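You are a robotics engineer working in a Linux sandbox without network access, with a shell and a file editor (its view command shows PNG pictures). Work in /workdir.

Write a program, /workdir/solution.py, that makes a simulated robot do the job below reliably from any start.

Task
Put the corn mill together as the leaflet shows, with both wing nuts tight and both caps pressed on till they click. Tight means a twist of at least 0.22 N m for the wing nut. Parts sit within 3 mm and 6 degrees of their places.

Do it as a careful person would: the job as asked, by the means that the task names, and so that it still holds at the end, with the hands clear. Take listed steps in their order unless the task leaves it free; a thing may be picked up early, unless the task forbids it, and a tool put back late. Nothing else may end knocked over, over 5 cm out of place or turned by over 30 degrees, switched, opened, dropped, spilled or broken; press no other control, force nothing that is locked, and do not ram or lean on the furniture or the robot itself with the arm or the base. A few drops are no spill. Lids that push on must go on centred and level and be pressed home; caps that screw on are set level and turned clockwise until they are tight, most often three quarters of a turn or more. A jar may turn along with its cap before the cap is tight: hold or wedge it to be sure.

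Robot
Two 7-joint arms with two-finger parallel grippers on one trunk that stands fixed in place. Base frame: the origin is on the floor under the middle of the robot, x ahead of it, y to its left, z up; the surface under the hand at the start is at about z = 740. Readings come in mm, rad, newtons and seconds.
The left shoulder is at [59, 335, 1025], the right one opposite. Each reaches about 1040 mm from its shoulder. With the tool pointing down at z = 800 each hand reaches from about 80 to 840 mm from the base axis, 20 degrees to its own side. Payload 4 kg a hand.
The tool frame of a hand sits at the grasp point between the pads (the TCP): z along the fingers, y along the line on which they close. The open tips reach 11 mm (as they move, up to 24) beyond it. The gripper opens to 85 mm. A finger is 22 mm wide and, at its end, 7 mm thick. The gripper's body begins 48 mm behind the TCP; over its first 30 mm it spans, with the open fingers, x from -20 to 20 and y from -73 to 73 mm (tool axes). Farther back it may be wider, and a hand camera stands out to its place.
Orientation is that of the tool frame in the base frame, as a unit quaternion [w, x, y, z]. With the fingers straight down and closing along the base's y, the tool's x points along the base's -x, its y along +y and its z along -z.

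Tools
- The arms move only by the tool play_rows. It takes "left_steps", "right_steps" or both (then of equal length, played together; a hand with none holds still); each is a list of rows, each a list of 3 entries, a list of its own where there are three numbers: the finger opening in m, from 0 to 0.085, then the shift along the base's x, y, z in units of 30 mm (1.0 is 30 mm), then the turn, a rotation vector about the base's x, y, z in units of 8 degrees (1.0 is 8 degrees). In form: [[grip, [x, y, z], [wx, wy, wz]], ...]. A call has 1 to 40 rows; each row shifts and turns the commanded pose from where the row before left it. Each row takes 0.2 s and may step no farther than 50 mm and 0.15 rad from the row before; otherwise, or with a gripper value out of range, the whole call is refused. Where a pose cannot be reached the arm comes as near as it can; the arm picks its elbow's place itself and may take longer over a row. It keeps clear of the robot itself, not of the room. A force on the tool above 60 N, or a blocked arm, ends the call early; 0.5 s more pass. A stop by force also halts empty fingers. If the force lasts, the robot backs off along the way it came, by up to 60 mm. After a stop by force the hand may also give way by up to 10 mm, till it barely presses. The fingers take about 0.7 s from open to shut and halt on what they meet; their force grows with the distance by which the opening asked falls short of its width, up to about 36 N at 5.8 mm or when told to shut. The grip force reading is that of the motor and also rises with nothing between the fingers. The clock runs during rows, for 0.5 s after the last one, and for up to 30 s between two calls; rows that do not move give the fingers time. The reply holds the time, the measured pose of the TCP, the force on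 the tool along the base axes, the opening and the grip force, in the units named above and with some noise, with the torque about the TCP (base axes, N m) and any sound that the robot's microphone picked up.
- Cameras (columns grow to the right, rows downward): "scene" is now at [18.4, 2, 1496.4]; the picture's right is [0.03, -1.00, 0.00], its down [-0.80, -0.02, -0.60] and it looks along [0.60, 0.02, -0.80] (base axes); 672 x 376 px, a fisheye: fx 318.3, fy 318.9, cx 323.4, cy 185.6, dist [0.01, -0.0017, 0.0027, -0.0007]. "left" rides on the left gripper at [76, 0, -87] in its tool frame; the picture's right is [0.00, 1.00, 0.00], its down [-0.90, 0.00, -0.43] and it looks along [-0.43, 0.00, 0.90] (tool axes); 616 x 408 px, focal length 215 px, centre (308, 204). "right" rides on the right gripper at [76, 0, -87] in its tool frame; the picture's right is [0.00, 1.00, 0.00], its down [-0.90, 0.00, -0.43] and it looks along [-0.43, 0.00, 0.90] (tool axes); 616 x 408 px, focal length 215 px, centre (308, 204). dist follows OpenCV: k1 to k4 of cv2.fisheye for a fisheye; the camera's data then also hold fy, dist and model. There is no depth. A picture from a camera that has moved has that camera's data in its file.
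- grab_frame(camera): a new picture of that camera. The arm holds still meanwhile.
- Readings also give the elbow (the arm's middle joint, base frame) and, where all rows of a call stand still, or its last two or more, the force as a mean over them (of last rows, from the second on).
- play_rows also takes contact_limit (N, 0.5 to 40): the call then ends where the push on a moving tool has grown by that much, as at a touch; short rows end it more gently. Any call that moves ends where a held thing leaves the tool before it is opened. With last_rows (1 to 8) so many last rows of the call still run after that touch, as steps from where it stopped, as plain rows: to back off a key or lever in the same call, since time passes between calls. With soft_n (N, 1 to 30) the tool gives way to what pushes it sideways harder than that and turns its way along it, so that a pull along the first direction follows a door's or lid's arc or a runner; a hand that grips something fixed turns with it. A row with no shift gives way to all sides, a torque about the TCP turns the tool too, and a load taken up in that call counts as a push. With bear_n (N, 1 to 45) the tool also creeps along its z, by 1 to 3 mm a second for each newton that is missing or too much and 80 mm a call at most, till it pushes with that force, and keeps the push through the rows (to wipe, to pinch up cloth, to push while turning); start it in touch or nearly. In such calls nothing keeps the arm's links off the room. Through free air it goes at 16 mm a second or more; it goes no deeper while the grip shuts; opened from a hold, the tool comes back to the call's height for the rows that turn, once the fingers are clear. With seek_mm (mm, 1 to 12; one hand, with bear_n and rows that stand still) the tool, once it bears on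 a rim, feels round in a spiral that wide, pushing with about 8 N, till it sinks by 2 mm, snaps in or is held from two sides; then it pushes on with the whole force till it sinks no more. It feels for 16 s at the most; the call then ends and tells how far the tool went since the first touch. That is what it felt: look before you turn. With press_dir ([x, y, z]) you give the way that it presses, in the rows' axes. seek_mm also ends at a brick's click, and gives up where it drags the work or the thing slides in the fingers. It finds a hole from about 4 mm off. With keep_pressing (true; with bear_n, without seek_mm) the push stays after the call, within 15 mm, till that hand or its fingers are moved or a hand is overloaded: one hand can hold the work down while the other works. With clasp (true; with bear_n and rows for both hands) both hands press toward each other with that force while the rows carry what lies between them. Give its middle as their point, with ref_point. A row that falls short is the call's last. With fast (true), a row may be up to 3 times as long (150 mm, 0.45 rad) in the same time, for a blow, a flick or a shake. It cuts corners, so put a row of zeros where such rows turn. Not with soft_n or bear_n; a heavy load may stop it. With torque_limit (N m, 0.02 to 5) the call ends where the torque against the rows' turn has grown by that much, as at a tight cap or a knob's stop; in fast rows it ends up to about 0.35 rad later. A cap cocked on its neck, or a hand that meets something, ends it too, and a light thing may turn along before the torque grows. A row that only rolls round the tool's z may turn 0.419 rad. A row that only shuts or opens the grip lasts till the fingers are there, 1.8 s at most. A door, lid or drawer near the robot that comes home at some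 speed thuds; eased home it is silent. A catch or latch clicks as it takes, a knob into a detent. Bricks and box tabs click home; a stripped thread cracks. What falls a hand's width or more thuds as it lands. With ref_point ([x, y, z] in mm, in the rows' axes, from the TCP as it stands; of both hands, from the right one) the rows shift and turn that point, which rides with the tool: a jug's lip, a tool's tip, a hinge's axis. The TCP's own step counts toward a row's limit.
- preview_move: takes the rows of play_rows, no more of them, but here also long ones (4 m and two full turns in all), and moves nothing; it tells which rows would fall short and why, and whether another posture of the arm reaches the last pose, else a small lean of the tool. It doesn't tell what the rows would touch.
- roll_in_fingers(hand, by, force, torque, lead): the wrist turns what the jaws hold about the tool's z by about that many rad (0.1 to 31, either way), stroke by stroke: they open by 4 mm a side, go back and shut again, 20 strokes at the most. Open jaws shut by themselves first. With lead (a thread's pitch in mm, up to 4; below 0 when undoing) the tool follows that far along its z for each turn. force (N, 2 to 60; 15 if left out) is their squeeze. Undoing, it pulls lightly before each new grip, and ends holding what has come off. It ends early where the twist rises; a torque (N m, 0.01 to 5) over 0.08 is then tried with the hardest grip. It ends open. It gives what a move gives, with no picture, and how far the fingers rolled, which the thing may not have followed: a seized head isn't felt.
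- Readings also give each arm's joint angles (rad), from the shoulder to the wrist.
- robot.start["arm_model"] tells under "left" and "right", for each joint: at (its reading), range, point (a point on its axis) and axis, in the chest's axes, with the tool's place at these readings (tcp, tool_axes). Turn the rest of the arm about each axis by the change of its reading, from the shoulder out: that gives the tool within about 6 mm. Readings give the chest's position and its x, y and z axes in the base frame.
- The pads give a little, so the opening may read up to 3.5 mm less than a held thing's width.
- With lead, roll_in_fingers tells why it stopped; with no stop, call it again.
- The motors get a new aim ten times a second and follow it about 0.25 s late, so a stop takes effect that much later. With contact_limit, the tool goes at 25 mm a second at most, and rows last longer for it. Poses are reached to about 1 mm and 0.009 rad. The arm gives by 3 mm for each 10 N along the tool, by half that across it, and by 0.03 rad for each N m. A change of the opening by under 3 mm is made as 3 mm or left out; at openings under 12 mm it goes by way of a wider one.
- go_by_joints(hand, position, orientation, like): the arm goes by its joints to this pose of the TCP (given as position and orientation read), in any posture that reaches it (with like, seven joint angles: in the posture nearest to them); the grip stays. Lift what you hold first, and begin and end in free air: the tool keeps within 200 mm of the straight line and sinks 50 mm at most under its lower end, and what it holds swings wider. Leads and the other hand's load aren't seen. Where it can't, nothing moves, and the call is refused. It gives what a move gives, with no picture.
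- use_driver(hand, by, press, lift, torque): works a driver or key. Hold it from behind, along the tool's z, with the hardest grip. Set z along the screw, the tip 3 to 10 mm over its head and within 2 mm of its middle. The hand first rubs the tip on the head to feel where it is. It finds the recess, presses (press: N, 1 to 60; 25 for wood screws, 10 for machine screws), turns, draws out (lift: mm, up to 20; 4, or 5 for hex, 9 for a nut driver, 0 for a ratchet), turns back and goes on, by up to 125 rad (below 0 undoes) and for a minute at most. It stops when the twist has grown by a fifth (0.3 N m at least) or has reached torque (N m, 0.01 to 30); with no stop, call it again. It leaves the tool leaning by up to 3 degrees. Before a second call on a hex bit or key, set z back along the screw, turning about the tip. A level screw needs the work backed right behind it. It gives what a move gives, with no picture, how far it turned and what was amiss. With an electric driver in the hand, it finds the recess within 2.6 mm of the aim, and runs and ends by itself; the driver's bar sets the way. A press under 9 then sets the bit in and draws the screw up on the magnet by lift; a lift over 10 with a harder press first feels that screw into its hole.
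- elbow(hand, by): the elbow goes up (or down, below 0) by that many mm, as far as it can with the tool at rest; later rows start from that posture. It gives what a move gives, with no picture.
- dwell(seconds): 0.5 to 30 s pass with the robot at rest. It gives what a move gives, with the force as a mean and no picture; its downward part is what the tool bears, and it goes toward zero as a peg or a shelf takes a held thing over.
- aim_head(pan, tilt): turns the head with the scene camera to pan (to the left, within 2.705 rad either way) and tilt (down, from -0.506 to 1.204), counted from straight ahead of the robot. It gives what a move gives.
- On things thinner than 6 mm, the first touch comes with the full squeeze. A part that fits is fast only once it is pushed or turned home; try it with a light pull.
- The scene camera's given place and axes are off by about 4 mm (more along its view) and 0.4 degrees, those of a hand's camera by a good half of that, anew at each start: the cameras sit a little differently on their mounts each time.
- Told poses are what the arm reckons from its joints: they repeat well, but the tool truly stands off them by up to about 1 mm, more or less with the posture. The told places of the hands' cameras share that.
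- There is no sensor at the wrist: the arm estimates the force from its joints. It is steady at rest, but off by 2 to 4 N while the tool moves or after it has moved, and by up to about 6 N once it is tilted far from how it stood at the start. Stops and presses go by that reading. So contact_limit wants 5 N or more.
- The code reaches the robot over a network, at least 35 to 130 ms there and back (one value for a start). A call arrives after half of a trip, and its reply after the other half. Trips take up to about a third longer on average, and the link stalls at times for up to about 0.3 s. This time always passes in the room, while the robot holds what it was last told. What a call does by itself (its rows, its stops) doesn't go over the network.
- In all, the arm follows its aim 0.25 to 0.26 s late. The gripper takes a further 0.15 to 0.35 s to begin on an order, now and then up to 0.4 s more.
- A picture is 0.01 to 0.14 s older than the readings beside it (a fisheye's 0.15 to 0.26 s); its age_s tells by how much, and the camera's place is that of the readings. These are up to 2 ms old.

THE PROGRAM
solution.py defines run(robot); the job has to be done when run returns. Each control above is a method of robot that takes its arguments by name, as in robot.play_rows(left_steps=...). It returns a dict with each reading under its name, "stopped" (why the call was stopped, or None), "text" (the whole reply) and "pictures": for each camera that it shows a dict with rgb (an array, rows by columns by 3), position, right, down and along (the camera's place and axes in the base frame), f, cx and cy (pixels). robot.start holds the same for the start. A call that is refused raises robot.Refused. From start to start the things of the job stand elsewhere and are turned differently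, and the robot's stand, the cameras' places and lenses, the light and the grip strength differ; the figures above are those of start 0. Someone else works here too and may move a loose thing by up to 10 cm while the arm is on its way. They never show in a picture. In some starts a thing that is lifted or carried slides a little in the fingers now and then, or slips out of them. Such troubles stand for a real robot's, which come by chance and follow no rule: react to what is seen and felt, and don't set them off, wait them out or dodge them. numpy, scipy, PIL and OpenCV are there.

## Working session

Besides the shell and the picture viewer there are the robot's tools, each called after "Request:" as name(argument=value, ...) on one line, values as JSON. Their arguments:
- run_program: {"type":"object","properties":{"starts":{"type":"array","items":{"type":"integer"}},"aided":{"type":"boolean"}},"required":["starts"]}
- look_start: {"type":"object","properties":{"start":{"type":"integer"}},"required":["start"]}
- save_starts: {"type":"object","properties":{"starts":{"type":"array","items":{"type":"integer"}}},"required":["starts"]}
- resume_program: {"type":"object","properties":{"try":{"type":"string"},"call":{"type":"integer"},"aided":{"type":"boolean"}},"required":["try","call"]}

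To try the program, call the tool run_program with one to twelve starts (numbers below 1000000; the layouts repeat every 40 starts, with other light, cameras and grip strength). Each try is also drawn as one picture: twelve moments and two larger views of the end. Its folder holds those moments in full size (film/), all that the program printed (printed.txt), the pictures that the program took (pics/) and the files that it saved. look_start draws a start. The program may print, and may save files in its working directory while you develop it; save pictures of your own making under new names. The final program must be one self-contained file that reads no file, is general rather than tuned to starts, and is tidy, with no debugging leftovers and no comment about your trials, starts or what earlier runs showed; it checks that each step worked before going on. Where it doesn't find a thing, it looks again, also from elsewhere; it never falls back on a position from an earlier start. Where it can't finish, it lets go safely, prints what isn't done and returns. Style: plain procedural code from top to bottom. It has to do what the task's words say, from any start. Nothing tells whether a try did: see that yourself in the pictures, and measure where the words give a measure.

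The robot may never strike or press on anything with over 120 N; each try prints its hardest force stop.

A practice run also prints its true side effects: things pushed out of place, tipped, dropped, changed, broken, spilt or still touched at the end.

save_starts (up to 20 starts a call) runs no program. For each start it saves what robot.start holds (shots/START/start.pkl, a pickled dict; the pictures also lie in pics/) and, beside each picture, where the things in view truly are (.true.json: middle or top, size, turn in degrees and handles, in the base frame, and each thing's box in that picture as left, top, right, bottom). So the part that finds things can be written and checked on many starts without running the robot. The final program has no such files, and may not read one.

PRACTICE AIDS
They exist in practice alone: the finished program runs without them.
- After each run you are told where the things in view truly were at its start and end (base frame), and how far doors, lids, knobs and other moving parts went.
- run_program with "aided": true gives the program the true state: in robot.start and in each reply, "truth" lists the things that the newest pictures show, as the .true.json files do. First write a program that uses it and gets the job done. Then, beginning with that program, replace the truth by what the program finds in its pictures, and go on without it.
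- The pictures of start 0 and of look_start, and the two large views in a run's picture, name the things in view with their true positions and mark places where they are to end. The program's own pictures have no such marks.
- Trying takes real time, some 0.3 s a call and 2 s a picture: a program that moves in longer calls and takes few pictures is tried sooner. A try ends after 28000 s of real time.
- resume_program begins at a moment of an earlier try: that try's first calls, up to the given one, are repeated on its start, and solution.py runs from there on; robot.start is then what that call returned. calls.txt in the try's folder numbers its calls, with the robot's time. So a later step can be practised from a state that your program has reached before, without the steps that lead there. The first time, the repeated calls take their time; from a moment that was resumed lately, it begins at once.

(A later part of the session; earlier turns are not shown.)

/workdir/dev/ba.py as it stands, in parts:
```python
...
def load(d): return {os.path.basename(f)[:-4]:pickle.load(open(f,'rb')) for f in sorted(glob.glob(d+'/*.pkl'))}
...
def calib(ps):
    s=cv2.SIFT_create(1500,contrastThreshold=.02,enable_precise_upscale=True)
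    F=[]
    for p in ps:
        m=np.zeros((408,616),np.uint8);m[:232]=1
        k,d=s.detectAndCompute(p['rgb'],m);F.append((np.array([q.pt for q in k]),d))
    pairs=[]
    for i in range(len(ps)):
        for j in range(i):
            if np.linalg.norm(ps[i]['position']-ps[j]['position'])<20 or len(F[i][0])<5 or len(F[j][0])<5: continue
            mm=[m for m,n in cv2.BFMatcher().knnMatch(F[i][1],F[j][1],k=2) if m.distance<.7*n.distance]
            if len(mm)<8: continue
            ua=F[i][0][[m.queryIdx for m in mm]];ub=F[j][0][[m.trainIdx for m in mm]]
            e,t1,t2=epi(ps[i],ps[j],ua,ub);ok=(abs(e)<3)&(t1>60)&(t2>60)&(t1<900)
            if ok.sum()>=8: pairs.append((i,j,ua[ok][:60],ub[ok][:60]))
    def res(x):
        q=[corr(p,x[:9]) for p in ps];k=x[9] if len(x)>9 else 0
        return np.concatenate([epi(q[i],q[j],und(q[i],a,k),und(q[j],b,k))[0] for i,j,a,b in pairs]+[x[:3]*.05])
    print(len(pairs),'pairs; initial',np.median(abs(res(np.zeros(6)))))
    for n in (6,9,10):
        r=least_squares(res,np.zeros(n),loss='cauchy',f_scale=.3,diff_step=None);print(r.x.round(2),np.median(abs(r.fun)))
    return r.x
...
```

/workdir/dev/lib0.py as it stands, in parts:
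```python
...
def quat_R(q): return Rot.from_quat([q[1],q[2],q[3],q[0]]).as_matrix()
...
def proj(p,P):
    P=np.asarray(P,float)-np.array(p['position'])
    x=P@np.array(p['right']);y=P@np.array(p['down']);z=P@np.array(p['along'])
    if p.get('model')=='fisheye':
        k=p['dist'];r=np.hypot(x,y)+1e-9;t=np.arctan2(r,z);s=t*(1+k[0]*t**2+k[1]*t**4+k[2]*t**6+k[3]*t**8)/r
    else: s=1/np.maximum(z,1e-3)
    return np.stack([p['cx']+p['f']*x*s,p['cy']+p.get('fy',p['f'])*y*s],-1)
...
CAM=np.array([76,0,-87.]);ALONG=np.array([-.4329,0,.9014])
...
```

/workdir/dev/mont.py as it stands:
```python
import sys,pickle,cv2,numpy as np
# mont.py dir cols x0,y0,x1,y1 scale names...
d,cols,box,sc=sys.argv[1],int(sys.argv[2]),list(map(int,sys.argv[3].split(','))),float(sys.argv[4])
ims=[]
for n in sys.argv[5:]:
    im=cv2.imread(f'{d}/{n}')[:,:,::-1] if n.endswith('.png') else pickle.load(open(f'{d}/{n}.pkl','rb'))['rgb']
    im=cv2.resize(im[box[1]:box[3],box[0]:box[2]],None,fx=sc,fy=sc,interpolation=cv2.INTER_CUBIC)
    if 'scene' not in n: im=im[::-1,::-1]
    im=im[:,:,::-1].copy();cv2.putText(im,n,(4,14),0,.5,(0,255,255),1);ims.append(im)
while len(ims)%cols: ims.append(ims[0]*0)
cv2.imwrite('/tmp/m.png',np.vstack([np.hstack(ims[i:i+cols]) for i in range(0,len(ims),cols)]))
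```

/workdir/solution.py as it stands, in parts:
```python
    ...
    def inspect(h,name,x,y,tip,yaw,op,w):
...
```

View /tmp/m.png

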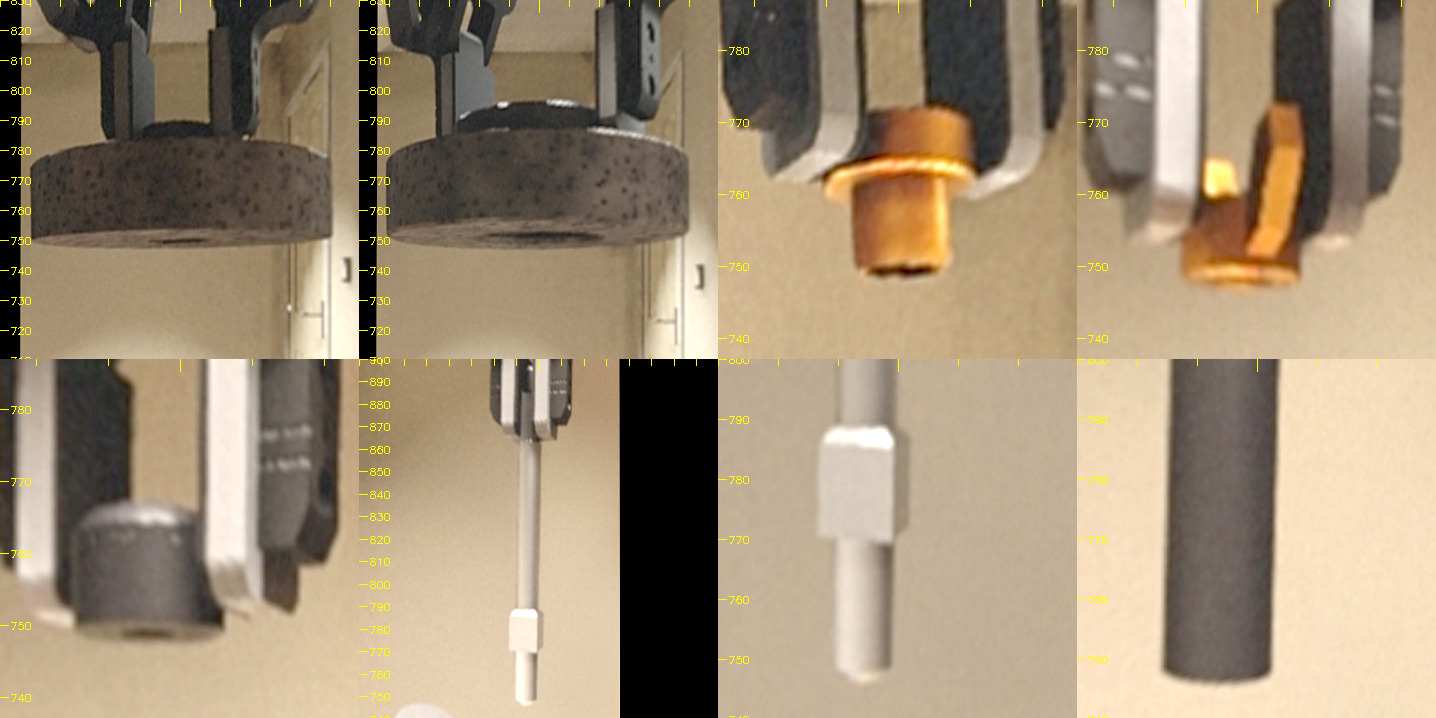

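```bash
cd /workdir; python3 dev/mont.py runs/006_start1 4 108,60,508,408 0.95 bed_held runner_held hopper_held pan_held bush_held nut_held tube_held spindle_held; cp /tmp/m.png /tmp/m1.png; python3 - <<'E'
import sys;sys.path.insert(0,'dev')
from ba import *
ims=[]
for s,h in ((7,'left'),(8,'left'),(1,'right'),(11,'right')):
    d=pickle.load(open(f'shots/{s}/start.pkl','rb'));p=d['pictures']['scene'];t=np.array(d[h+'_position']);R=quat_R(d[h+'_orientation'])
    c=proj(p,t+R@[30,0,-90]).astype(int);im=cv2.getRectSubPix(p['rgb'],(121,121),(float(c[0]),float(c[1])))
    im=cv2.resize(((im/255.)**.5*255).astype(np.uint8),None,fx=3,fy=3,interpolation=cv2.INTER_CUBIC)[:,:,::-1].copy()
    M=np.c_[[.9,0,.43],[0,1,0],[-.43,0,.9]]
    for a in(-21,21):
        for b in (-21,21):
            for e in (0,-23):
                u=(proj(p,t+R@(CAM+M@[a,b,e]))-c+60.5)*3;cv2.circle(im,tuple(u.astype(int)),2,(0,255,0),-1)
    for b in(-45,45):
        for z in (-150,-175):
            u=(proj(p,t+R@[70,b,z])-c+60.5)*3;cv2.circle(im,tuple(u.astype(int)),2,(0,0,255),-1)
    ims.append(im)
cv2.imwrite('/tmp/m.png',np.hstack(ims))
E
```

```text
(no output)
```

View /tmp/m1.png

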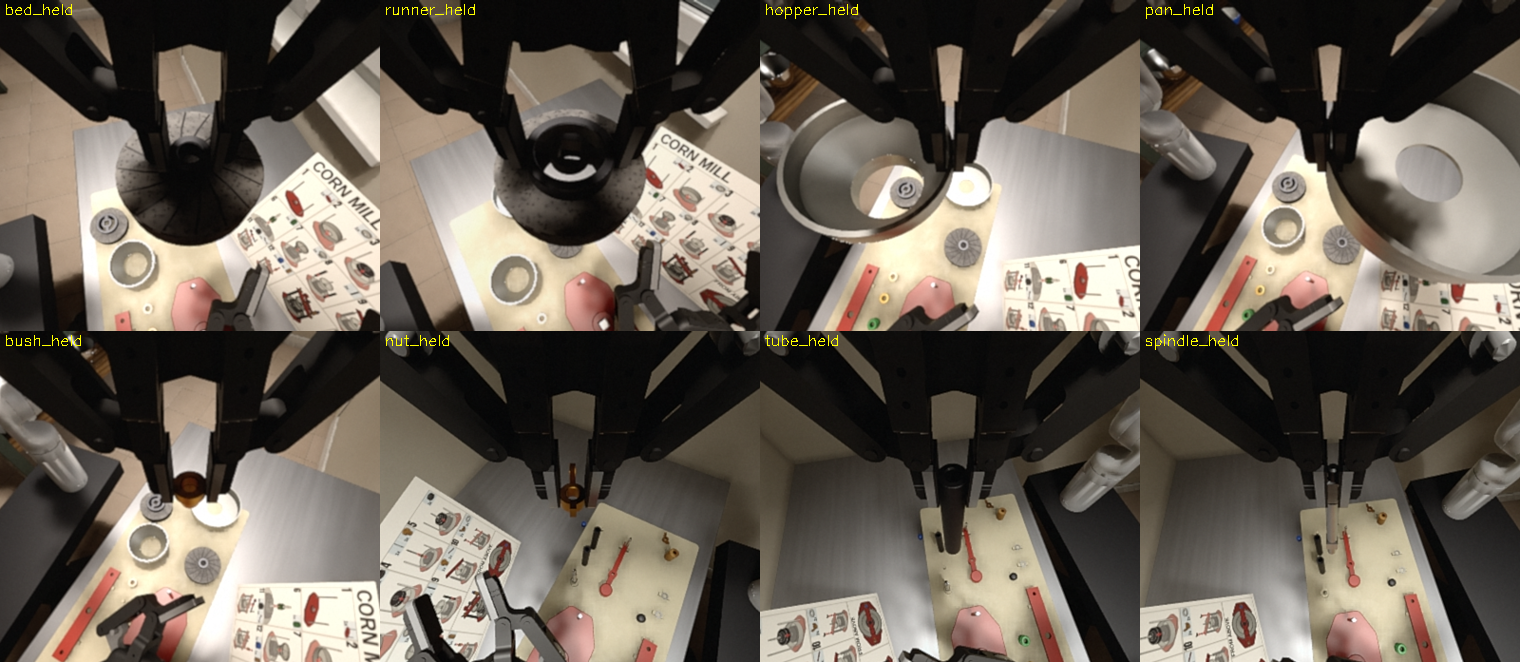

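View /tmp/m.png

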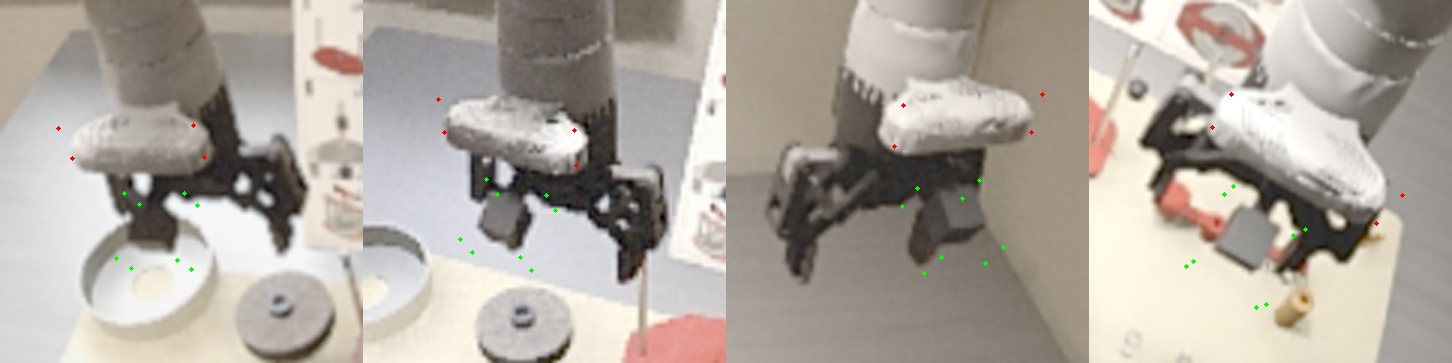

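```bash
mkdir -p /workdir/dev/src; cd /workdir; cat > dev/src/10_parts.py <<'E'
"""Puts the corn mill together in the leaflet's order.

Every part has a small solid model. The models' edges are fitted to the pictures
of the hand cameras to find a part, to see how it sits in the fingers and to see
that it is home. Lengths are mm, angles degrees, poses 4 x 4 matrices.
"""
import itertools
import pickle  # DBG

import cv2
import numpy as np
from scipy.spatial.transform import Rotation

TABLE, MAT = 740.0, 750.0
UP = np.array([0.0, 0.0, 1.0])


# ---------------------------------------------------------------- poses

def pose(x=0.0, y=0.0, z=0.0, yaw=0.0, pitch=0.0):
    c, s = np.cos(np.radians(yaw)), np.sin(np.radians(yaw))
    cp, sp = np.cos(np.radians(pitch)), np.sin(np.radians(pitch))
    return np.array([[c * cp, -s, c * sp, x], [s * cp, c, s * sp, y],
                     [-sp, 0, cp, z], [0, 0, 0, 1.0]])


def inverse(frame):
    return np.linalg.inv(frame)


def apply(frame, points):
    return np.asarray(points) @ frame[:3, :3].T + frame[:3, 3]


def shifted(frame, by):
    return pose(*by) @ frame


def turned(frame, rotation_vector, about):
    turn = np.eye(4)
    turn[:3, :3] = cv2.Rodrigues(np.radians(rotation_vector).astype(float))[0]
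    turn[:3, 3] = about - turn[:3, :3] @ about
    return turn @ frame


def turn_between(a, b):
    return Rotation.from_matrix(b[:3, :3] @ a[:3, :3].T).as_rotvec(degrees=True)


def yaw_of(frame):
    return np.degrees(np.arctan2(-frame[0, 1], frame[1, 1]))


def tilt_of(frame):
    return np.degrees(np.arccos(np.clip(frame[2, 2], -1, 1)))


def wrap(angle, period=360.0):
    return (angle + period / 2) % period - period / 2


def length(vectors):
    return np.linalg.norm(vectors, axis=-1)


def unit(vectors):
    return vectors / (length(vectors)[..., None] + 1e-9)


# ---------------------------------------------------------------- solid models

def rod(radius, z0, z1, x=0.0, top=None):
    return {'x': x, 'r': (radius, top or radius), 'z': (z0, z1)}


def slab(corners, z0, z1):
    corners = np.array(corners, float)
    normals = unit(np.roll(corners, -1, 0) - corners) @ [[0, -1], [1, 0]]
    return {'corners': corners, 'normals': normals,
            'offsets': (normals * corners).sum(1), 'z': (z0, z1)}


def block(long, wide, z0, z1, x=0.0):
    a, b = long / 2, wide / 2
    return slab([(x + a, -b), (x + a, b), (x - a, b), (x - a, -b)], z0, z1)


POST_X, PIN_X = 100.0, 100.0
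OCTAGON = [(116, -26), (116, 26), (58, 62), (-58, 62),
           (-116, 26), (-116, -26), (-58, -62), (58, -62)]

# Solids and holes of each part, from the middle of its foot.
SHAPES = {
    'base': ([slab(OCTAGON, 0, 16), rod(22, 16, 22), block(18, 18, 22, 30),
              rod(4, 16, 165, POST_X), rod(4, 16, 165, -POST_X)], []),
    'pan': ([rod(76.5, 0, 36)], [rod(73.3, 3, 37), rod(23, -1, 3.01)]),
    'bed stone': ([rod(50, 0, 24), rod(13, 24, 38)], [rod(7.4, 10, 38.01)]),
    'bush': ([rod(11, 12, 14), rod(8, 14, 20), rod(7, 0, 12)], [rod(5.4, -1, 21)]),
    'spindle': ([rod(5, 0, 118), block(12, 12, 22, 39), block(7, 7, 118, 134),
                 rod(3, 134, 144)], []),
    'runner stone': ([rod(50, 0, 26), rod(27.6, 26, 38)], [rod(22, 36, 39), block(12.8, 12.8, -1, 37)]),
    'worm': ([rod(11, 2, 26), rod(9, 0, 30)], [rod(5.4, -1, 31)]),
    'hopper': ([rod(52, 48, 60), rod(32, 14, 48, top=50), rod(32, 0, 14)],
               [rod(47, 48, 61), rod(28, 14, 48.01, top=47), rod(28, -1, 14.01)]),
    'tube': ([rod(9, 0, 122)], [rod(4.5, -1, 123)]),
    'bridge': ([block(228, 32, 0, 10)],
               [rod(7.4, -1, 11), rod(4.6, -1, 11, POST_X), rod(4.6, -1, 11, -POST_X)]),
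    'washer': ([rod(8, 0, 1.8)], [rod(4.4, -1, 3)]),
    'wing nut': ([rod(8, 0, 10), block(12, 3.5, 6, 20, 13), block(12, 3.5, 6, 20, -13)], [rod(4, -1, 11)]),
    'crank': ([block(148, 16, 8, 16, 34), rod(16, 8, 28, -40), rod(11, 0, 16),
               rod(4, 16, 64, PIN_X), rod(3, 64, 75.5, PIN_X)], [block(7.8, 7.8, -1, 17)]),
    'black cap': ([rod(10.4, 0, 14), rod(10.4, 14, 17, top=4)], []),
    'grip': ([rod(12, 0, 44)], [rod(4.5, -1, 45)]),
    'blue cap': ([rod(8, 0, 14), rod(8, 14, 16, top=3)], []),
}


def solid_distance(solid, points):
    z0, z1 = solid['z']
    z = points[..., 2]
    if 'r' in solid:
        flat = np.hypot(points[..., 0] - solid['x'], points[..., 1])
        flat = flat - np.interp(z, solid['z'], solid['r'])
    else:
        flat = (points[..., :2] @ solid['normals'].T - solid['offsets']).max(-1)
    return np.maximum(flat, np.maximum(z0 - z, z - z1))


def part_distance(kind, points):
    """About how far points of the part's frame are from it; below 0 inside."""
    solids, holes = SHAPES[kind]
    distance = np.min([solid_distance(solid, points) for solid in solids], 0)
    for hole in holes:
        distance = np.maximum(distance, -solid_distance(hole, points))
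    return distance


def contour(solid, z, spacing):
    """Points round a solid at the height z, with their outward normals."""
    if 'r' in solid:
        radius = np.interp(z, solid['z'], solid['r'])
        count = int(np.clip(2 * np.pi * radius / spacing, 12, 72))
        angles = np.arange(count) * 2 * np.pi / count
        normals = np.c_[np.cos(angles), np.sin(angles)]
        points = normals * radius + [solid['x'], 0]
    else:
        points, normals = [], []
        corners = solid['corners']
        for a, b, normal in zip(corners, np.roll(corners, -1, 0), solid['normals']):
            count = int(np.clip(length(b - a) / spacing, 4, 36))
            points += [a + (b - a) * (i + 1) / (count + 1) for i in range(count)]
            normals += [normal] * count
    return np.c_[points, np.full(len(points), z)], np.c_[normals, np.zeros(len(points))]


def level_edges(kind):
    """Points and directions of the edges that are level when the part stands."""
    solids, holes = SHAPES[kind]
    heights = sorted({round(z, 1) for solid in solids + holes for z in solid['z']})
    found = []
    for solid, z in itertools.product(solids + holes, heights):
        if solid['z'][0] <= z <= solid['z'][1]:
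            points, normals = contour(solid, z, 1.8)
            inside = sum(part_distance(kind, points + a * normals + b * UP) < 0
                         for a in (-0.4, 0.4) for b in (-0.15, 0.15))
            found.append(np.c_[points, np.cross(UP, normals)][inside % 2 == 1])
    return np.unique(np.vstack(found).round(3), axis=0)


def upright_edges(kind, eye):
    """Corners and flanks of the part's solids, as seen from eye in its frame."""
    found = [np.zeros((0, 6))]
    for solid in SHAPES[kind][0]:
        z0, z1 = solid['z']
        if z1 - z0 < 5:
            continue
        if 'r' in solid:
            middle = np.array([solid['x'], 0])
            toward = eye[:2] - middle
            spread = np.arccos(min(1.0, max(solid['r']) / (length(toward) + 1e-9)))
            angles = np.arctan2(toward[1], toward[0]) + np.array([-spread, spread])
            sides = np.c_[np.cos(angles), np.sin(angles)] if spread > 0.3 else []
            lines = [[middle + side * r for r in solid['r']] for side in sides]
        else:
            lines = [[corner, corner] for corner in solid['corners']]
        count = int(min((z1 - z0) / 2.5, 30))
        for low, high in lines:
            a, b = np.r_[low, z0], np.r_[high, z1]
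            points = np.linspace(a, b, count + 2)[1:-1]
            if abs(unit(eye - a) @ unit(b - a)) < 0.985:
                found.append(np.c_[points, np.tile(unit(b - a), (count, 1))])
    return np.vstack(found)


def hull_points(kind):
    """Points all over the part's outside, to keep the hand clear of it."""
    found = []
    for solid in SHAPES[kind][0]:
        z0, z1 = solid['z']
        found += [contour(solid, z, 6)[0] for z in np.linspace(z0, z1, int((z1 - z0) / 12) + 2)]
    return np.vstack(found)


EDGES = {kind: level_edges(kind) for kind in SHAPES}
HULLS = {kind: hull_points(kind) for kind in SHAPES}
HEIGHTS = {kind: HULLS[kind][:, 2].max() for kind in SHAPES}
RADII = {kind: length(HULLS[kind][:, :2]).max() for kind in SHAPES}


def tip_reach(gap):
    """How far the finger tips reach beyond the TCP; they swing on 57 mm links."""
    return 24 - 57 + np.sqrt(57 ** 2 - (gap / 2 - 6) ** 2)


def hand_distance(points, gap):
    """About how far points of the tool frame are from the hand and its camera."""
    tip, inner = tip_reach(gap), gap / 2
    boxes = np.array([
        (-11, inner, tip - 38, 11, inner + 7, tip),
        (-11, inner, tip - 45, 11, inner + 15, tip - 16),
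        (-19, inner, -48, 19, inner + 32, tip - 38),
        (-19, min(inner, inner / 2 + 4), -48, 19, min(inner + 48, 73), tip - 50),
        (-20, -73, -78, 20, 73, -48),
        (-38, -73, -105, 38, 73, -78),
        (-46, -46, -350, 46, 46, -105),
        (61, -15, -118, 99, 15, -82),
        (0, -48, -185, 75, 48, -140)])
    folded = np.stack([points[..., 0], abs(points[..., 1]), points[..., 2]], -1)
    return np.min([np.maximum(box[:3] - folded, folded - box[3:]).max(-1) for box in boxes], 0)
E
cat > dev/src/20_fit.py <<'E'


# ---------------------------------------------------------------- fitting models to pictures

def make_view(picture, tool=None, gap=85.0, mount=np.eye(4)):
    """A picture with its camera's pose; mount corrects the pose that is told."""
    camera = pose(*picture['position'])
    axes = np.c_[picture['right'], picture['down'], picture['along']]
    camera[:3, :3] = Rotation.from_matrix(axes).as_matrix()
    rgb = cv2.GaussianBlur(np.float32(picture['rgb']), (0, 0), 0.7)
    return {'rgb': rgb, 'camera': camera @ mount, 'tool': tool, 'gap': gap, 'fields': {},
            'focal': np.array([picture['f'], picture.get('fy', picture['f'])]),
            'centre': np.array([picture['cx'], picture['cy']]) - 0.5,
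            'fisheye': picture['dist'] if picture.get('model') == 'fisheye' else None}


def project(view, points):
    local = (points - view['camera'][:3, 3]) @ view['camera'][:3, :3]
    if view['fisheye'] is None:
        scale = 1 / np.maximum(local[..., 2], 1.0)
    else:
        radius = length(local[..., :2]) + 1e-9
        angle = np.arctan2(radius, local[..., 2])
        scale = angle * np.polyval([*view['fisheye'][::-1], 1], angle ** 2) / radius
    return view['centre'] + view['focal'] * local[..., :2] * scale[..., None]


def sample(image, pixels):
    flat = np.float32(pixels).reshape(-1, 2)
    padded = np.resize(flat, (len(flat) // 1024 + 1, 1024, 2))
    values = cv2.remap(image, padded, None, cv2.INTER_LINEAR, borderMode=cv2.BORDER_REPLICATE)
    return values.reshape(-1, *image.shape[2:])[:len(flat)].reshape(pixels.shape[:-1] + image.shape[2:])


def in_sight(view, points, things):
    """Which points are in the picture and hidden neither by the hand nor by things."""
    pixels = project(view, points)
    seen = ((pixels > 5) & (pixels < np.array(view['rgb'].shape[1::-1]) - 6)).all(-1)
    to_eye = view['camera'][:3, 3] - points
    steps = np.r_[0.8, 1.6, np.arange(2.5, 60, 2.5), np.arange(60, 220, 5)]
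    steps = np.minimum(steps, length(to_eye)[:, None] - 10)
    rays = points[:, None] + unit(to_eye)[:, None] * steps[..., None]
    for kind, frame in things:
        local = apply(inverse(frame), rays)
        near = seen & (length(local[..., :2]) < RADII[kind]).any(1)
        seen[near] = (part_distance(kind, local[near]) > -0.08).all(1)
    if view['tool'] is not None:
        steps = np.minimum(np.arange(30, 150, 3), length(to_eye)[:, None] - 1)
        rays = view['camera'][:3, 3] - unit(to_eye)[:, None] * steps[..., None]
        local = apply(inverse(view['tool']), rays[seen])
        seen[seen] = (hand_distance(local, view['gap']) > 0.9).all(1)
    return seen


def visible_edges(view, kind, frame, others=()):
    """Points and directions, in the part's frame, of the edges that the view shows."""
    eye = apply(inverse(frame), view['camera'][:3, 3])
    edges = np.vstack([EDGES[kind], upright_edges(kind, eye)])
    return edges[in_sight(view, apply(frame, edges[:, :3]), [(kind, frame), *others])]


def edge_pixels(view, edges, frame):
    """Where edges fall in the picture, and the directions across them."""
    pixels = project(view, apply(frame, edges[:, :3]))
    along = project(view, apply(frame, edges[:, :3] + 0.2 * edges[:, 3:])) - pixels
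    return pixels, unit(along) @ [[0, -1], [1, 0]]


def contrast_image(view):
    """Brightness and two colour differences, on a scale that shade changes little."""
    if 'contrast' not in view:
        mix = np.float32([[0.33, 0.34, 0.33], [0.8, -0.8, 0], [0.3, 0.3, -0.6]])
        view['contrast'] = cv2.transform(np.log(view['rgb'] + 25), mix)
    return view['contrast']


def edge_field(view, blur):
    """For each pixel, how clearly an edge runs there and its doubled angle."""
    if blur not in view['fields']:
        image = contrast_image(view)
        gx = cv2.Scharr(image, -1, 1, 0, scale=1 / 32)
        gy = cv2.Scharr(image, -1, 0, 1, scale=1 / 32)
        xx, yy, xy = (gx * gx).sum(2), (gy * gy).sum(2), (gx * gy).sum(2)
        field = np.dstack([xx - yy, 2 * xy]) / (xx + yy + 0.05 ** 2)[..., None]
        view['fields'][blur] = cv2.GaussianBlur(field, (0, 0), blur)
    return view['fields'][blur]


def edge_scores(view, edges, frame, shifts, blur):
    """For each shift of the part, the summed agreement of its edges with the picture."""
    across = edge_pixels(view, edges, frame)[1]
    doubled = np.c_[across[:, 0] ** 2 - across[:, 1] ** 2, 2 * across[:, 0] * across[:, 1]]
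    pixels = project(view, apply(frame, edges[:, :3]) + shifts[:, None])
    return np.einsum('spc,pc->s', sample(edge_field(view, blur), pixels), doubled)


def match(views, kind, frame, others=()):
    """From 0 to 1: how well the pictures show the part at this pose."""
    total, count = 0.0, 0
    for view in views:
        edges = visible_edges(view, kind, frame, others)
        total += edge_scores(view, edges, frame, np.zeros((1, 3)), 0.5)[0]
        count += len(edges)
    return total / max(count, 12)


def edge_offsets(view, pixels, across, reach):
    """How many pixels off the picture's edge lies at each point, and its weight."""
    steps = np.arange(-reach - 1, reach + 1.01, 0.25)
    lines = pixels[:, None] + steps[:, None] * across[:, None]
    along = across[:, None] @ [[0, -1], [1, 0]]
    colours = sum(sample(view['rgb'], lines + k * along) for k in (-1, 0, 1)) / 3
    change = (colours[:, 4:] - colours[:, :-4]) / (colours.mean((1, 2))[:, None, None] + 25)
    slope = length(change + 1.5 * (change - change.mean(2, keepdims=True))) / 1.7
    steps, middle = steps[3:-3], slope[:, 1:-1]
    peaks = (middle >= slope[:, :-2]) & (middle > slope[:, 2:])
    best = (peaks * np.sqrt(middle) * np.exp(-(steps / reach) ** 2)).argmax(1)
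    rows = np.arange(len(pixels))
    strength = middle[rows, best] * peaks[rows, best]
    crest = np.maximum(middle - 0.75 * strength[:, None], 0) * (abs(steps - steps[best, None]) < 1.1)
    offsets = (crest * steps).sum(1) / (crest.sum(1) + 1e-9)
    return offsets, strength ** 2 / (strength ** 2 + 0.08 ** 2)


def edge_equations(view, edges, frame, pivot, reach):
    """Weighted linear equations for the shift and the turn about pivot that fit a view."""
    pixels, across = edge_pixels(view, edges, frame)
    offsets, weights = edge_offsets(view, pixels, across, reach)
    points = apply(frame, edges[:, :3])
    by_shift = np.stack([((project(view, points + 0.1 * axis) - pixels) * across).sum(1) / 0.1
                         for axis in np.eye(3)], 1)
    by_turn = np.radians(np.cross(points - pivot, by_shift))
    weights = np.sqrt(weights / (1 + (offsets / (0.3 * reach)) ** 2))
    return np.c_[by_shift, by_turn] * weights[:, None], offsets * weights


def refine(views, kind, frame, slack, others=(), axes=None, reaches=(4, 3, 2, 2, 1.5, 1.5)):
    """Fits the pose; slack tells how freely it shifts along and turns about the axes."""
    axes = pose(*frame[:3, 3]) if axes is None else axes
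    basis = np.kron(np.eye(2), axes[:3, :3]) * slack
    moved = np.zeros(6)
    for step, reach in enumerate(reaches):
        if step % 3 == 0:
            edges = [visible_edges(view, kind, frame, others) for view in views]
        equations = [edge_equations(view, shown, frame, axes[:3, 3], reach)
                     for view, shown in zip(views, edges)]
        a = np.vstack([rows for rows, _ in equations]) @ basis
        b = np.concatenate([values for _, values in equations])
        change = np.linalg.solve(a.T @ a + np.eye(6), a.T @ b - moved)
        moved += change
        change = basis @ change
        frame = shifted(turned(frame, change[3:], axes[:3, 3]), change[:3])
    return frame


def search(views, kind, frame, span, step, turns=(0,), others=(), blur=1.0):
    """The best pose on a level grid of shifts and turns round frame."""
    line = np.arange(-span, span + 0.01, step)
    shifts = np.array([(x, y, 0) for x in line for y in line])
    best = (-np.inf, frame)
    for turn in turns:
        trial = frame @ pose(yaw=turn)
        edges = [visible_edges(view, kind, trial, others) for view in views]
        edges = [shown[::len(shown) // 150 + 1] for shown in edges]
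        scores = sum(edge_scores(view, shown, trial, shifts, blur) for view, shown in zip(views, edges))
        scores = scores / max(sum(map(len, edges)), 12)
        if scores.max() > best[0]:
            best = (scores.max(), shifted(trial, shifts[scores.argmax()]))
    return best[1]


def fit_mount(views, things):
    """The correction of a camera's told pose that makes its views of standing things agree."""
    views = [dict(view) for view in views]
    kinds, frames = [kind for kind, _ in things], [frame for _, frame in things]
    edges = [[visible_edges(view, *thing, things[:i] + things[i + 1:])
              for i, thing in enumerate(things)] for view in views]
    size = 6 + 3 * len(things)
    stiffness = np.diag(1 / np.r_[[2.0] * 3, [0.2] * 3, [20.0] * (size - 6)] ** 2)
    mount, moved = np.eye(4), np.zeros(size)
    for reach in (7, 6, 5, 4, 3, 3, 2, 2, 1.5, 1.5):
        normal, right = stiffness.copy(), -stiffness @ moved
        for (view, shown), i in itertools.product(zip(views, edges), range(len(things))):
            rows, values = edge_equations(view, shown[i], frames[i], frames[i][:3, 3], reach)
            camera = view['camera']
            about_eye = rows[:, 3:] + np.radians(np.cross(frames[i][:3, 3] - camera[:3, 3], rows[:, :3]))
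            a = np.zeros((len(rows), size))
            a[:, :6] = -np.c_[rows[:, :3] @ camera[:3, :3], about_eye @ camera[:3, :3]]
            a[:, 6 + 3 * i:9 + 3 * i] = rows[:, [0, 1, 5]]
            normal, right = normal + a.T @ a, right + a.T @ values
        change = np.linalg.solve(normal, right)
        moved += change
        nudge = shifted(turned(np.eye(4), change[3:6], np.zeros(3)), change[:3])
        mount = mount @ nudge
        for view in views:
            view['camera'] = view['camera'] @ nudge
        frames = [shifted(frame, (x, y, 0)) @ pose(yaw=turn)
                  for frame, (x, y, turn) in zip(frames, change[6:].reshape(-1, 3))]
    return mount, frames
E
cat > dev/core.py <<'E'
import glob,os,sys,pickle,time
for f in sorted(glob.glob('/workdir/dev/src/*.py')): exec(compile(open(f).read(),f,'exec'))
np.set_printoptions(precision=2,suppress=True,linewidth=160)
NAMES={'corn mill base':'base','masa pan':'pan','furrowed bed stone':'bed stone','bronze bush':'bush','steel spindle':'spindle','runner stone':'runner stone','feed worm':'worm','corn hopper':'hopper','spacer tube':'tube','bridge bar':'bridge','washer':'washer','crank arm':'crank','wooden crank grip':'grip','wing nut':'wing nut'}
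def true_things(ts):
    out={}
    for t in ts:
        k=NAMES.get(t['name'],t['name']);f=pose(*t['centre'][:2],t['foot_top_z'][0],t['yaw'])
        if k=='crank': f=f@pose(-(HULLS[k][:,0].max()+HULLS[k][:,0].min())/2)
        out.setdefault((k,tuple(t['centre'])),(k,f))
    return list(out.values())
def ld(f): return pickle.load(open(f,'rb'))
def crop(view,kind,frame,others=(),size=260,draw=True,label=None,pad=1.25,g=.6):
    px=project(view,apply(frame,HULLS[kind]));c=(px.max(0)+px.min(0))/2;w=min(600,max((px.max(0)-px.min(0)).max()*pad,40));s=size/w
    M=np.array([[-s,0,size/2+s*c[0]],[0,-s,size/2+s*c[1]]])
    im=cv2.warpAffine(view['rgb'],M,(size,size),flags=cv2.INTER_CUBIC);im=(np.clip(im/max(60,np.percentile(im,99.5)),0,1)**g*255).astype(np.uint8)[:,:,::-1].copy()
    if draw:
        for u in edge_pixels(view,visible_edges(view,kind,frame,others),frame)[0]@M[:,:2].T+M[:,2]: cv2.circle(im,tuple((u*8).round().astype(int)),7,(255,255,0),-1,cv2.LINE_AA,3)
    cv2.putText(im,label or kind,(3,12),0,.42,(0,255,255),1);return im
def sheet(ims,cols=6,out='/tmp/m.png'):
    ims=list(ims)
    while len(ims)%cols: ims.append(ims[0]*0)
    cv2.imwrite(out,np.vstack([np.hstack(ims[i:i+cols]) for i in range(0,len(ims),cols)]))
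E
cat > dev/meas.py <<'E'
from core import *
import json
def oldview(f,mount=np.eye(4),gap=85):
    p=ld(f);T=np.eye(4);T[:3,3],T[:3,:3]=p['tcp'];v=make_view(p,T,gap,mount);v['name']=os.path.basename(f)[:-4];return v
things=true_things(sum([json.load(open(f))['things'] for f in glob.glob('/workdir/shots/1/pics/*.true.json')],[]))
things+=[('wing nut',pose(340,-384,750,-64)),('wing nut',pose(470,-356,750,174)),('black cap',pose(355,-157,750))]
rn=('spindle','tube','washer','hub','pin','grip','cap','s4','s5','s6','s7','s8')
V=[]
for h in ('left','right'):
    fs=sorted(glob.glob(f'/workdir/runs/006_start1/cal_{h}*.pkl'))
    big=[t for t in things if t[0] in('base','bed stone','runner stone','bridge','tube','pan')]
    m,fr=fit_mount([oldview(f) for f in fs],big);print(h,m[:3,3],turn_between(np.eye(4),m),[(f-t[1])[:2,3] for f,t in zip(fr,big)])
    fs+=[f for f in sorted(glob.glob('/workdir/runs/004_start1/*.pkl')) if os.path.basename(f).startswith(rn)==(h=='right') and 'leaf' not in f]
    V+=[oldview(f,m) for f in fs]
VN={v['name']:v for v in V}
def near(k,f,d=260): return [v for v in V if length(v['camera'][:3,3]-apply(f,[0,0,HEIGHTS[k]/2]))<d]
things=[(k,refine(near(k,f),k,f,[5,5,0,0,0,5 if k in('base','crank','bridge','wing nut') else 0],[t for t in things if t[1] is not f])) for k,f in things]
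def get(k,i=0): return [t for t in things if t[0]==k][i]
if __name__=='__main__':
    L=[('base_d','base',0),('base_b','base',0),('pan_b','pan',0),('s1','pan',0),('bed_a','bed stone',0),('runner_a','runner stone',0),('runner_b','runner stone',0),('s1','runner stone',0),('hopper_b','hopper',0),('s3','hopper',0),('worm_a','worm',0),('s3','worm',0),('worm_b','bush',1),('s3','bridge',0),('s6','spindle',0),('spindle_a','tube',0),('s6','crank',0),('hub_b','crank',0),('washer_b','washer',0),('grip_b','wing nut',0),('s5','wing nut',0),('grip_a','grip',0),('s4','black cap',0),('cap_a','black cap',0)]
    sheet([crop(VN[n],*get(k,i),pad=1.1) for n,k,i in L])
E
cd dev; time python3 meas.py
```

```text
left [ 0.44 -1.03 -4.31] [-0.2   0.01  0.05] [array([-0.16,  0.09]), array([-1.38,  1.27]), array([-0.45,  0.44]), array([-1.3 ,  0.55]), array([-1.11, -2.96]), array([0., 0.]), array([-1.12, -0.89])]
right [ 2.28 -0.34 -5.8 ] [-0.06  0.15  0.04] [array([-0.44,  0.28]), array([-0.84,  1.8 ]), array([-0.01,  0.85]), array([-0.13,  1.01]), array([-0.23, -1.05]), array([-0.89, -2.46]), array([-1.49, -0.24])]
real	0m16.171s
user	0m15.601s
sys	0m0.478s
```

View /tmp/m.png

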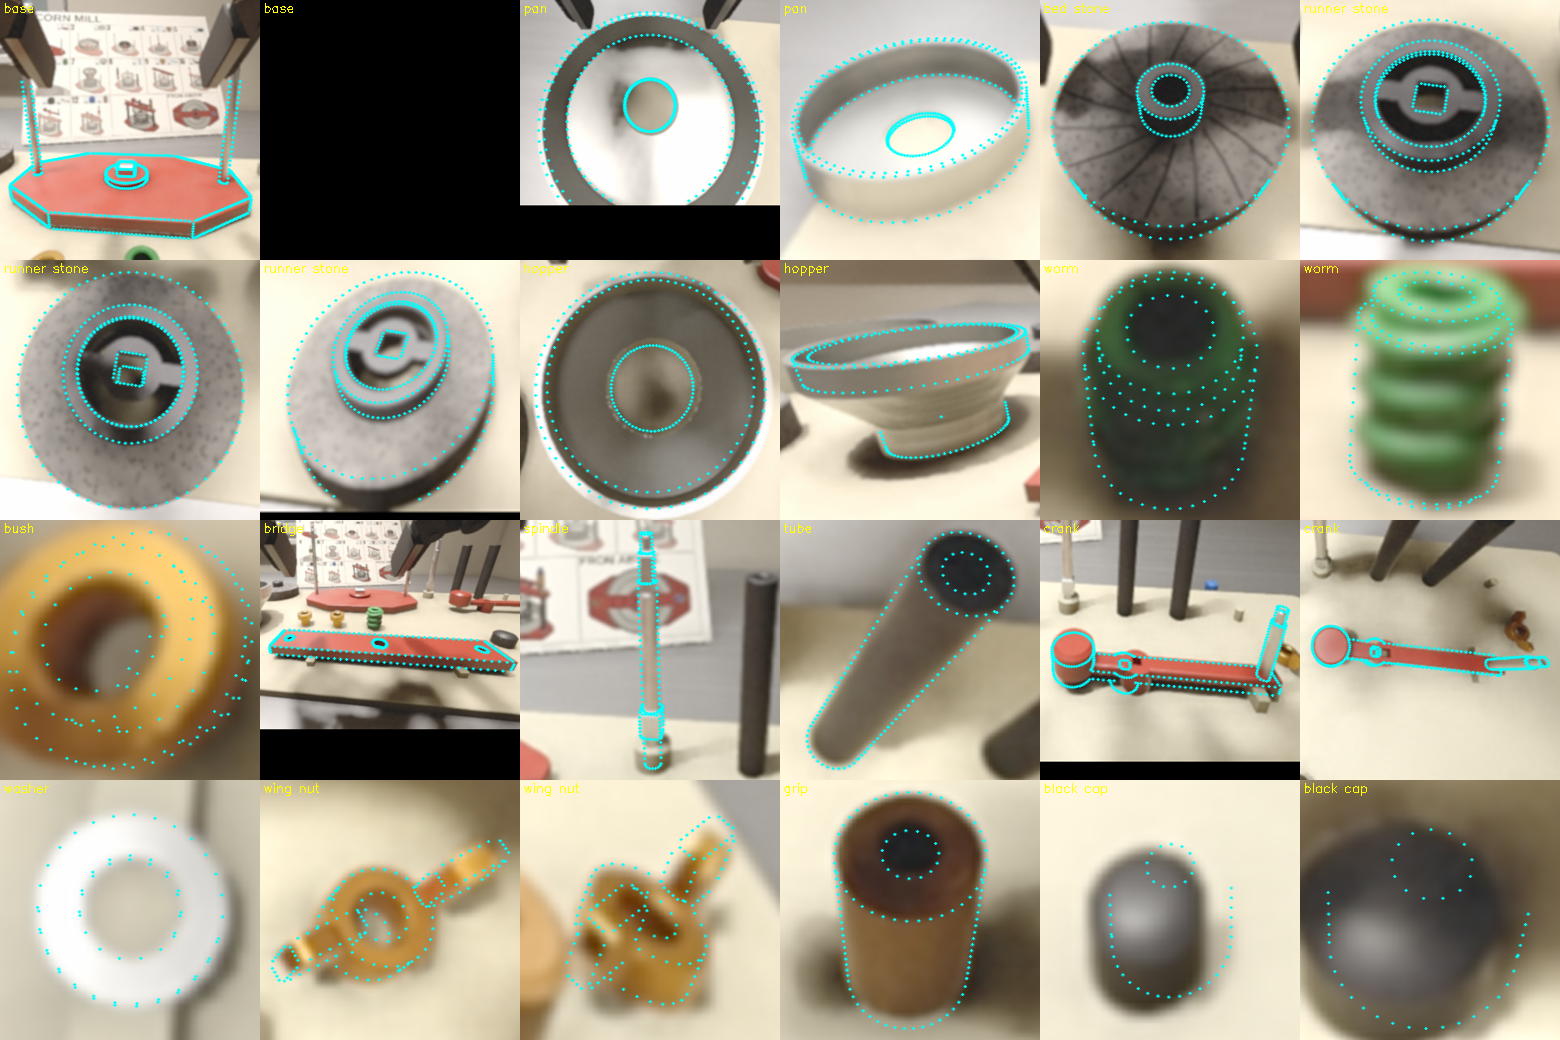

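```bash
cd /workdir/dev; cat > dims.py <<'E'
import core
from core import *
from scipy.spatial import cKDTree
def octa(a,b,c,d): return [(a,-b),(a,b),(c,d),(-c,d),(-a,b),(-a,-b),(-c,-d),(c,-d)]
B={
'base':(lambda a,b,c,d,z1,r,z2,s,z3,px,pr,pz:([slab(octa(a,b,c,d),0,z1),rod(r,z1,z2),block(s,s,z2,z3),rod(pr,z1,pz,px),rod(pr,z1,pz,-px)],[]),[116,26,58,62,16,22,22,18,30,100,4,165]),
'pan':(lambda R0,R,H,ri,rf,zf,rh:([rod(R0,0,H,top=R)],[rod(rf,zf,H+.01,top=ri),rod(rh,-1,zf+.01)]),[76,76,36,73,73,3,24]),
'bed stone':(lambda R,z,r,H,rh:([rod(R,0,z),rod(r,z,H)],[rod(rh,10,H+.01)]),[50,24,13,38,7.4]),
'bush':(lambda R,z0,z1,r,H,r0,rh:([rod(R,z0,z1),rod(r,z1,H),rod(r0,0,z0)],[rod(rh,-1,H+1)]),[11,12,14,8,20,7,5.4]),
'spindle':(lambda r,z1,s,a,b,t,z2,rp,H:([rod(r,12,z1),block(s,s,a,b),block(t,t,z1,z2),rod(rp,z2,H)],[]),[5,118,12,22,39,7,134,3,144]),
'runner stone':(lambda R,z,r,H,ri,zi,s:([rod(R,0,z),rod(r,z,H)],[rod(ri,zi,H+1),block(s,s,-1,zi+.01)]),[50,26,27.6,38,22,36,13]),
'worm':(lambda R,a,b,r,H,rh:([rod(R,a,b),rod(r,0,H)],[rod(rh,-1,H+1)]),[11,2,26,9,30,5.4]),
'hopper':(lambda R,z,H,r,z0,ri,rb:([rod(R,z,H),rod(r,z0,z,top=R-2),rod(r,0,z0)],[rod(ri,z,H+1),rod(rb,z0,z+.01,top=ri),rod(rb,-1,z0+.01)]),[53,48,60,34,14,50,31]),
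'tube':(lambda r,H,h:([rod(r,0,H)],[rod(h,-1,H+1)]),[9,122,4.5]),
'bridge':(lambda L,W,H,a,b,px:([block(L,W,0,H)],[rod(a,-1,H+1),rod(b,-1,H+1,px),rod(b,-1,H+1,-px)]),[228,32,10,7.4,4.6,100]),
'washer':(lambda r,H,h:([rod(r,0,H)],[rod(h,-1,H+1)]),[8,1.8,4.4]),
'wing nut':(lambda r,H,h,x,l,w,z:([rod(r,0,H),block(l,w,6,z,x),block(l,w,6,z,-x)],[rod(h,-1,H+1)]),[8,10,4,13,12,3.5,20]),
'crank':(lambda e,w,z0,z1,R,a,b,wx,r,px,pr,pz,tr,H,s:([block(e-wx,w,z0,z1,(e+wx)/2),rod(R,a,b,wx),rod(r,0,z1),rod(pr,z1,pz,px),rod(tr,pz,H,px)],[block(s,s,-1,z1+1)]),[103,16,8,16,16,8,28,-45,11,95,4,64,3,75.5,7.8]),
'black cap':(lambda R,z,H,t:([rod(R,0,z),rod(R,z,H,top=t)],[]),[10.4,14,17,5]),
'grip':(lambda r,H,h:([rod(r,0,H)],[rod(h,-1,H+1)]),[12,44,4.5]),
}
def setk(k,p):
    SHAPES[k]=B[k][0](*np.round(p,1));EDGES[k]=level_edges(k)
def bundle(V,things,iters=(4,3,3,2,2,1.5,1.5),far=330):
    P={k:np.array(B[k][1],float) for k in B};off={};n=12
    for k in P: off[k]=n;n+=len(P[k]);setk(k,P[k])
    n0=n;n+=3*len(things);n1=n;n+=3*len(V);tot=np.zeros(n)
    for reach in iters:
        pri=np.r_[np.full(12,.01),np.full(n0-12,1.),np.full(n1-n0,.1),np.full(n-n1,20.)]
        N=np.diag(pri);g=np.zeros(n);g[n1:]=-pri[n1:]*tot[n1:]
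        for i,(k,f) in enumerate(things):
            if k not in B: continue
            alt=[]
            for j in range(len(P[k])):
                setk(k,P[k]+.1*np.eye(len(P[k]))[j]);alt.append((SHAPES[k],EDGES[k]))
            setk(k,P[k]);s0=SHAPES[k]
            for iv,v in enumerate(V):
                c=v['camera']
                if length(c[:3,3]-apply(f,[0,0,HEIGHTS[k]/2]))>(far if RADII[k]>30 else 240): continue
                e=visible_edges(v,k,f,things[:i]+things[i+1:])
                if len(e)<15: continue
                rows,val=edge_equations(v,e,f,f[:3,3],reach);a=np.zeros((len(e),n));h=v['h']*6
                a[:,h:h+6]=-np.c_[rows[:,:3]@c[:3,:3],(rows[:,3:]+np.radians(np.cross(f[:3,3]-c[:3,3],rows[:,:3])))@c[:3,:3]]
                a[:,n0+3*i:n0+3*i+3]=rows[:,[0,1,5]];a[:,n1+3*iv:n1+3*iv+3]=-rows[:,:3]
                eye=apply(inverse(f),c[:3,3])
                for j,(s,E) in enumerate(alt):
                    SHAPES[k]=s;E=np.vstack([E,upright_edges(k,eye)]);d,ix=cKDTree(E).query(e);D=E[ix,:3]-e[:,:3];t=unit(E[ix,3:]+e[:,3:]);D-=t*(D*t).sum(1)[:,None];D[length(D)>.25]=0
                    a[:,off[k]+j]=(rows[:,:3]*(D@f[:3,:3].T)).sum(1)/.1
                SHAPES[k]=s0;N+=a.T@a;g+=a.T@val
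        x=np.linalg.solve(N,g)*1.3;tot+=x
        for k in P: P[k]+=x[off[k]:off[k]+len(P[k])];setk(k,P[k])
        for i,(k,f) in enumerate(things): u=x[n0+3*i:n0+3*i+3];things[i]=(k,shifted(f,(u[0],u[1],0))@pose(yaw=u[2]))
        for iv,v in enumerate(V): u=x[v['h']*6:][:6];v['camera']=shifted(v['camera']@shifted(turned(np.eye(4),u[3:],np.zeros(3)),u[:3]),x[n1+3*iv:][:3])
    print('mount change',tot[:6],tot[6:12],'view shifts',tot[n1:].reshape(-1,3).std(0))
    import inspect
    for k in P:
        if any(t[0]==k for t in things): print(k,' '.join(f'{a}={b:.1f}' for a,b in zip(inspect.signature(B[k][0]).parameters,P[k])))
if __name__=='__main__':
    from meas import V,things,VN,rn
    for v in V: v['h']=int(v['name'].startswith(rn+('cal_right',)))
    for i,(k,f) in enumerate(things):
        if k=='crank': things[i]=(k,f@pose(5))
        if k=='black cap': things[i]=(k,pose(352,-153,750))
    bundle(V,things,(5,4,3,3,2,2,2,1.5,1.5))
    print([(k,f[:2,3],round(yaw_of(f),1)) for k,f in things if k in('base','black cap','crank')])
    get=lambda k,i:[t for t in things if t[0]==k][i]
    L=[('s1','pan',0),('hopper_b','hopper',0),('s3','hopper',0),('s6','crank',0),('s4','black cap',0),('s3','bush',0)]
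    sheet([crop(VN[n],*get(k,i),pad=1.1) for n,k,i in L])
    pickle.dump(things,open('things1.pkl','wb'))
E
time python3 dims.py | cut -c1-200
```

```text
left [ 0.44 -1.03 -4.31] [-0.2   0.01  0.05] [array([-0.16,  0.09]), array([-1.38,  1.27]), array([-0.45,  0.44]), array([-1.3 ,  0.55]), array([-1.11, -2.96]), array([0., 0.]), array([-1.12, -0.89])]
right [ 2.28 -0.34 -5.8 ] [-0.06  0.15  0.04] [array([-0.44,  0.28]), array([-0.84,  1.8 ]), array([-0.01,  0.85]), array([-0.13,  1.01]), array([-0.23, -1.05]), array([-0.89, -2.46]), array([-1.49, -
mount change [ 0.52 -0.62  2.08 -0.01 -0.11  0.04] [-0.26  0.15  2.67  0.12  0.07 -0.02] view shifts [0.16 0.2  0.16]
base a=115.2 b=29.6 c=59.9 d=61.4 z1=14.4 r=23.0 z2=21.0 s=19.7 z3=30.3 px=98.1 pr=3.7 pz=163.1
pan R0=76.0 R=74.9 H=33.4 ri=74.5 rf=72.4 zf=3.3 rh=24.6
bed stone R=49.8 z=22.2 r=12.6 H=36.9 rh=7.2
bush R=11.0 z0=13.2 z1=10.6 r=5.2 H=19.2 r0=6.4 rh=5.0
spindle r=4.8 z1=111.5 s=11.9 a=15.7 b=36.9 t=6.9 z2=131.4 rp=3.0 H=141.9
runner stone R=49.9 z=22.5 r=27.1 H=37.3 ri=21.1 zi=37.3 s=12.1
worm R=11.2 a=1.8 b=25.0 r=9.3 H=29.0 rh=5.1
hopper R=53.0 z=44.3 H=59.5 r=31.8 z0=13.9 ri=49.5 rb=28.8
tube r=8.7 H=120.9 h=5.1
bridge L=227.9 W=31.8 H=9.3 a=7.2 b=4.5 px=98.0
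washer r=8.2 H=0.5 h=4.1
wing nut r=8.4 H=9.2 h=4.3 x=12.8 l=9.0 w=3.8 z=18.1
crank e=99.8 w=16.2 z0=2.1 z1=15.3 R=15.8 a=3.9 b=32.9 wx=-47.6 r=10.9 px=90.5 pr=3.9 pz=65.2 tr=2.5 H=73.8 s=4.3
black cap R=10.2 z=14.0 H=17.3 t=5.1
grip r=11.8 H=41.0 h=4.4
[('base', array([503.49,   4.74]), np.float64(-95.8)), ('crank', array([ 450.12, -225.94]), np.float64(-95.7)), ('black cap', array([ 351.86, -152.83]), np.float64(0.0))]
real	1m47.457s
user	3m13.296s
sys	0m1.186s
```

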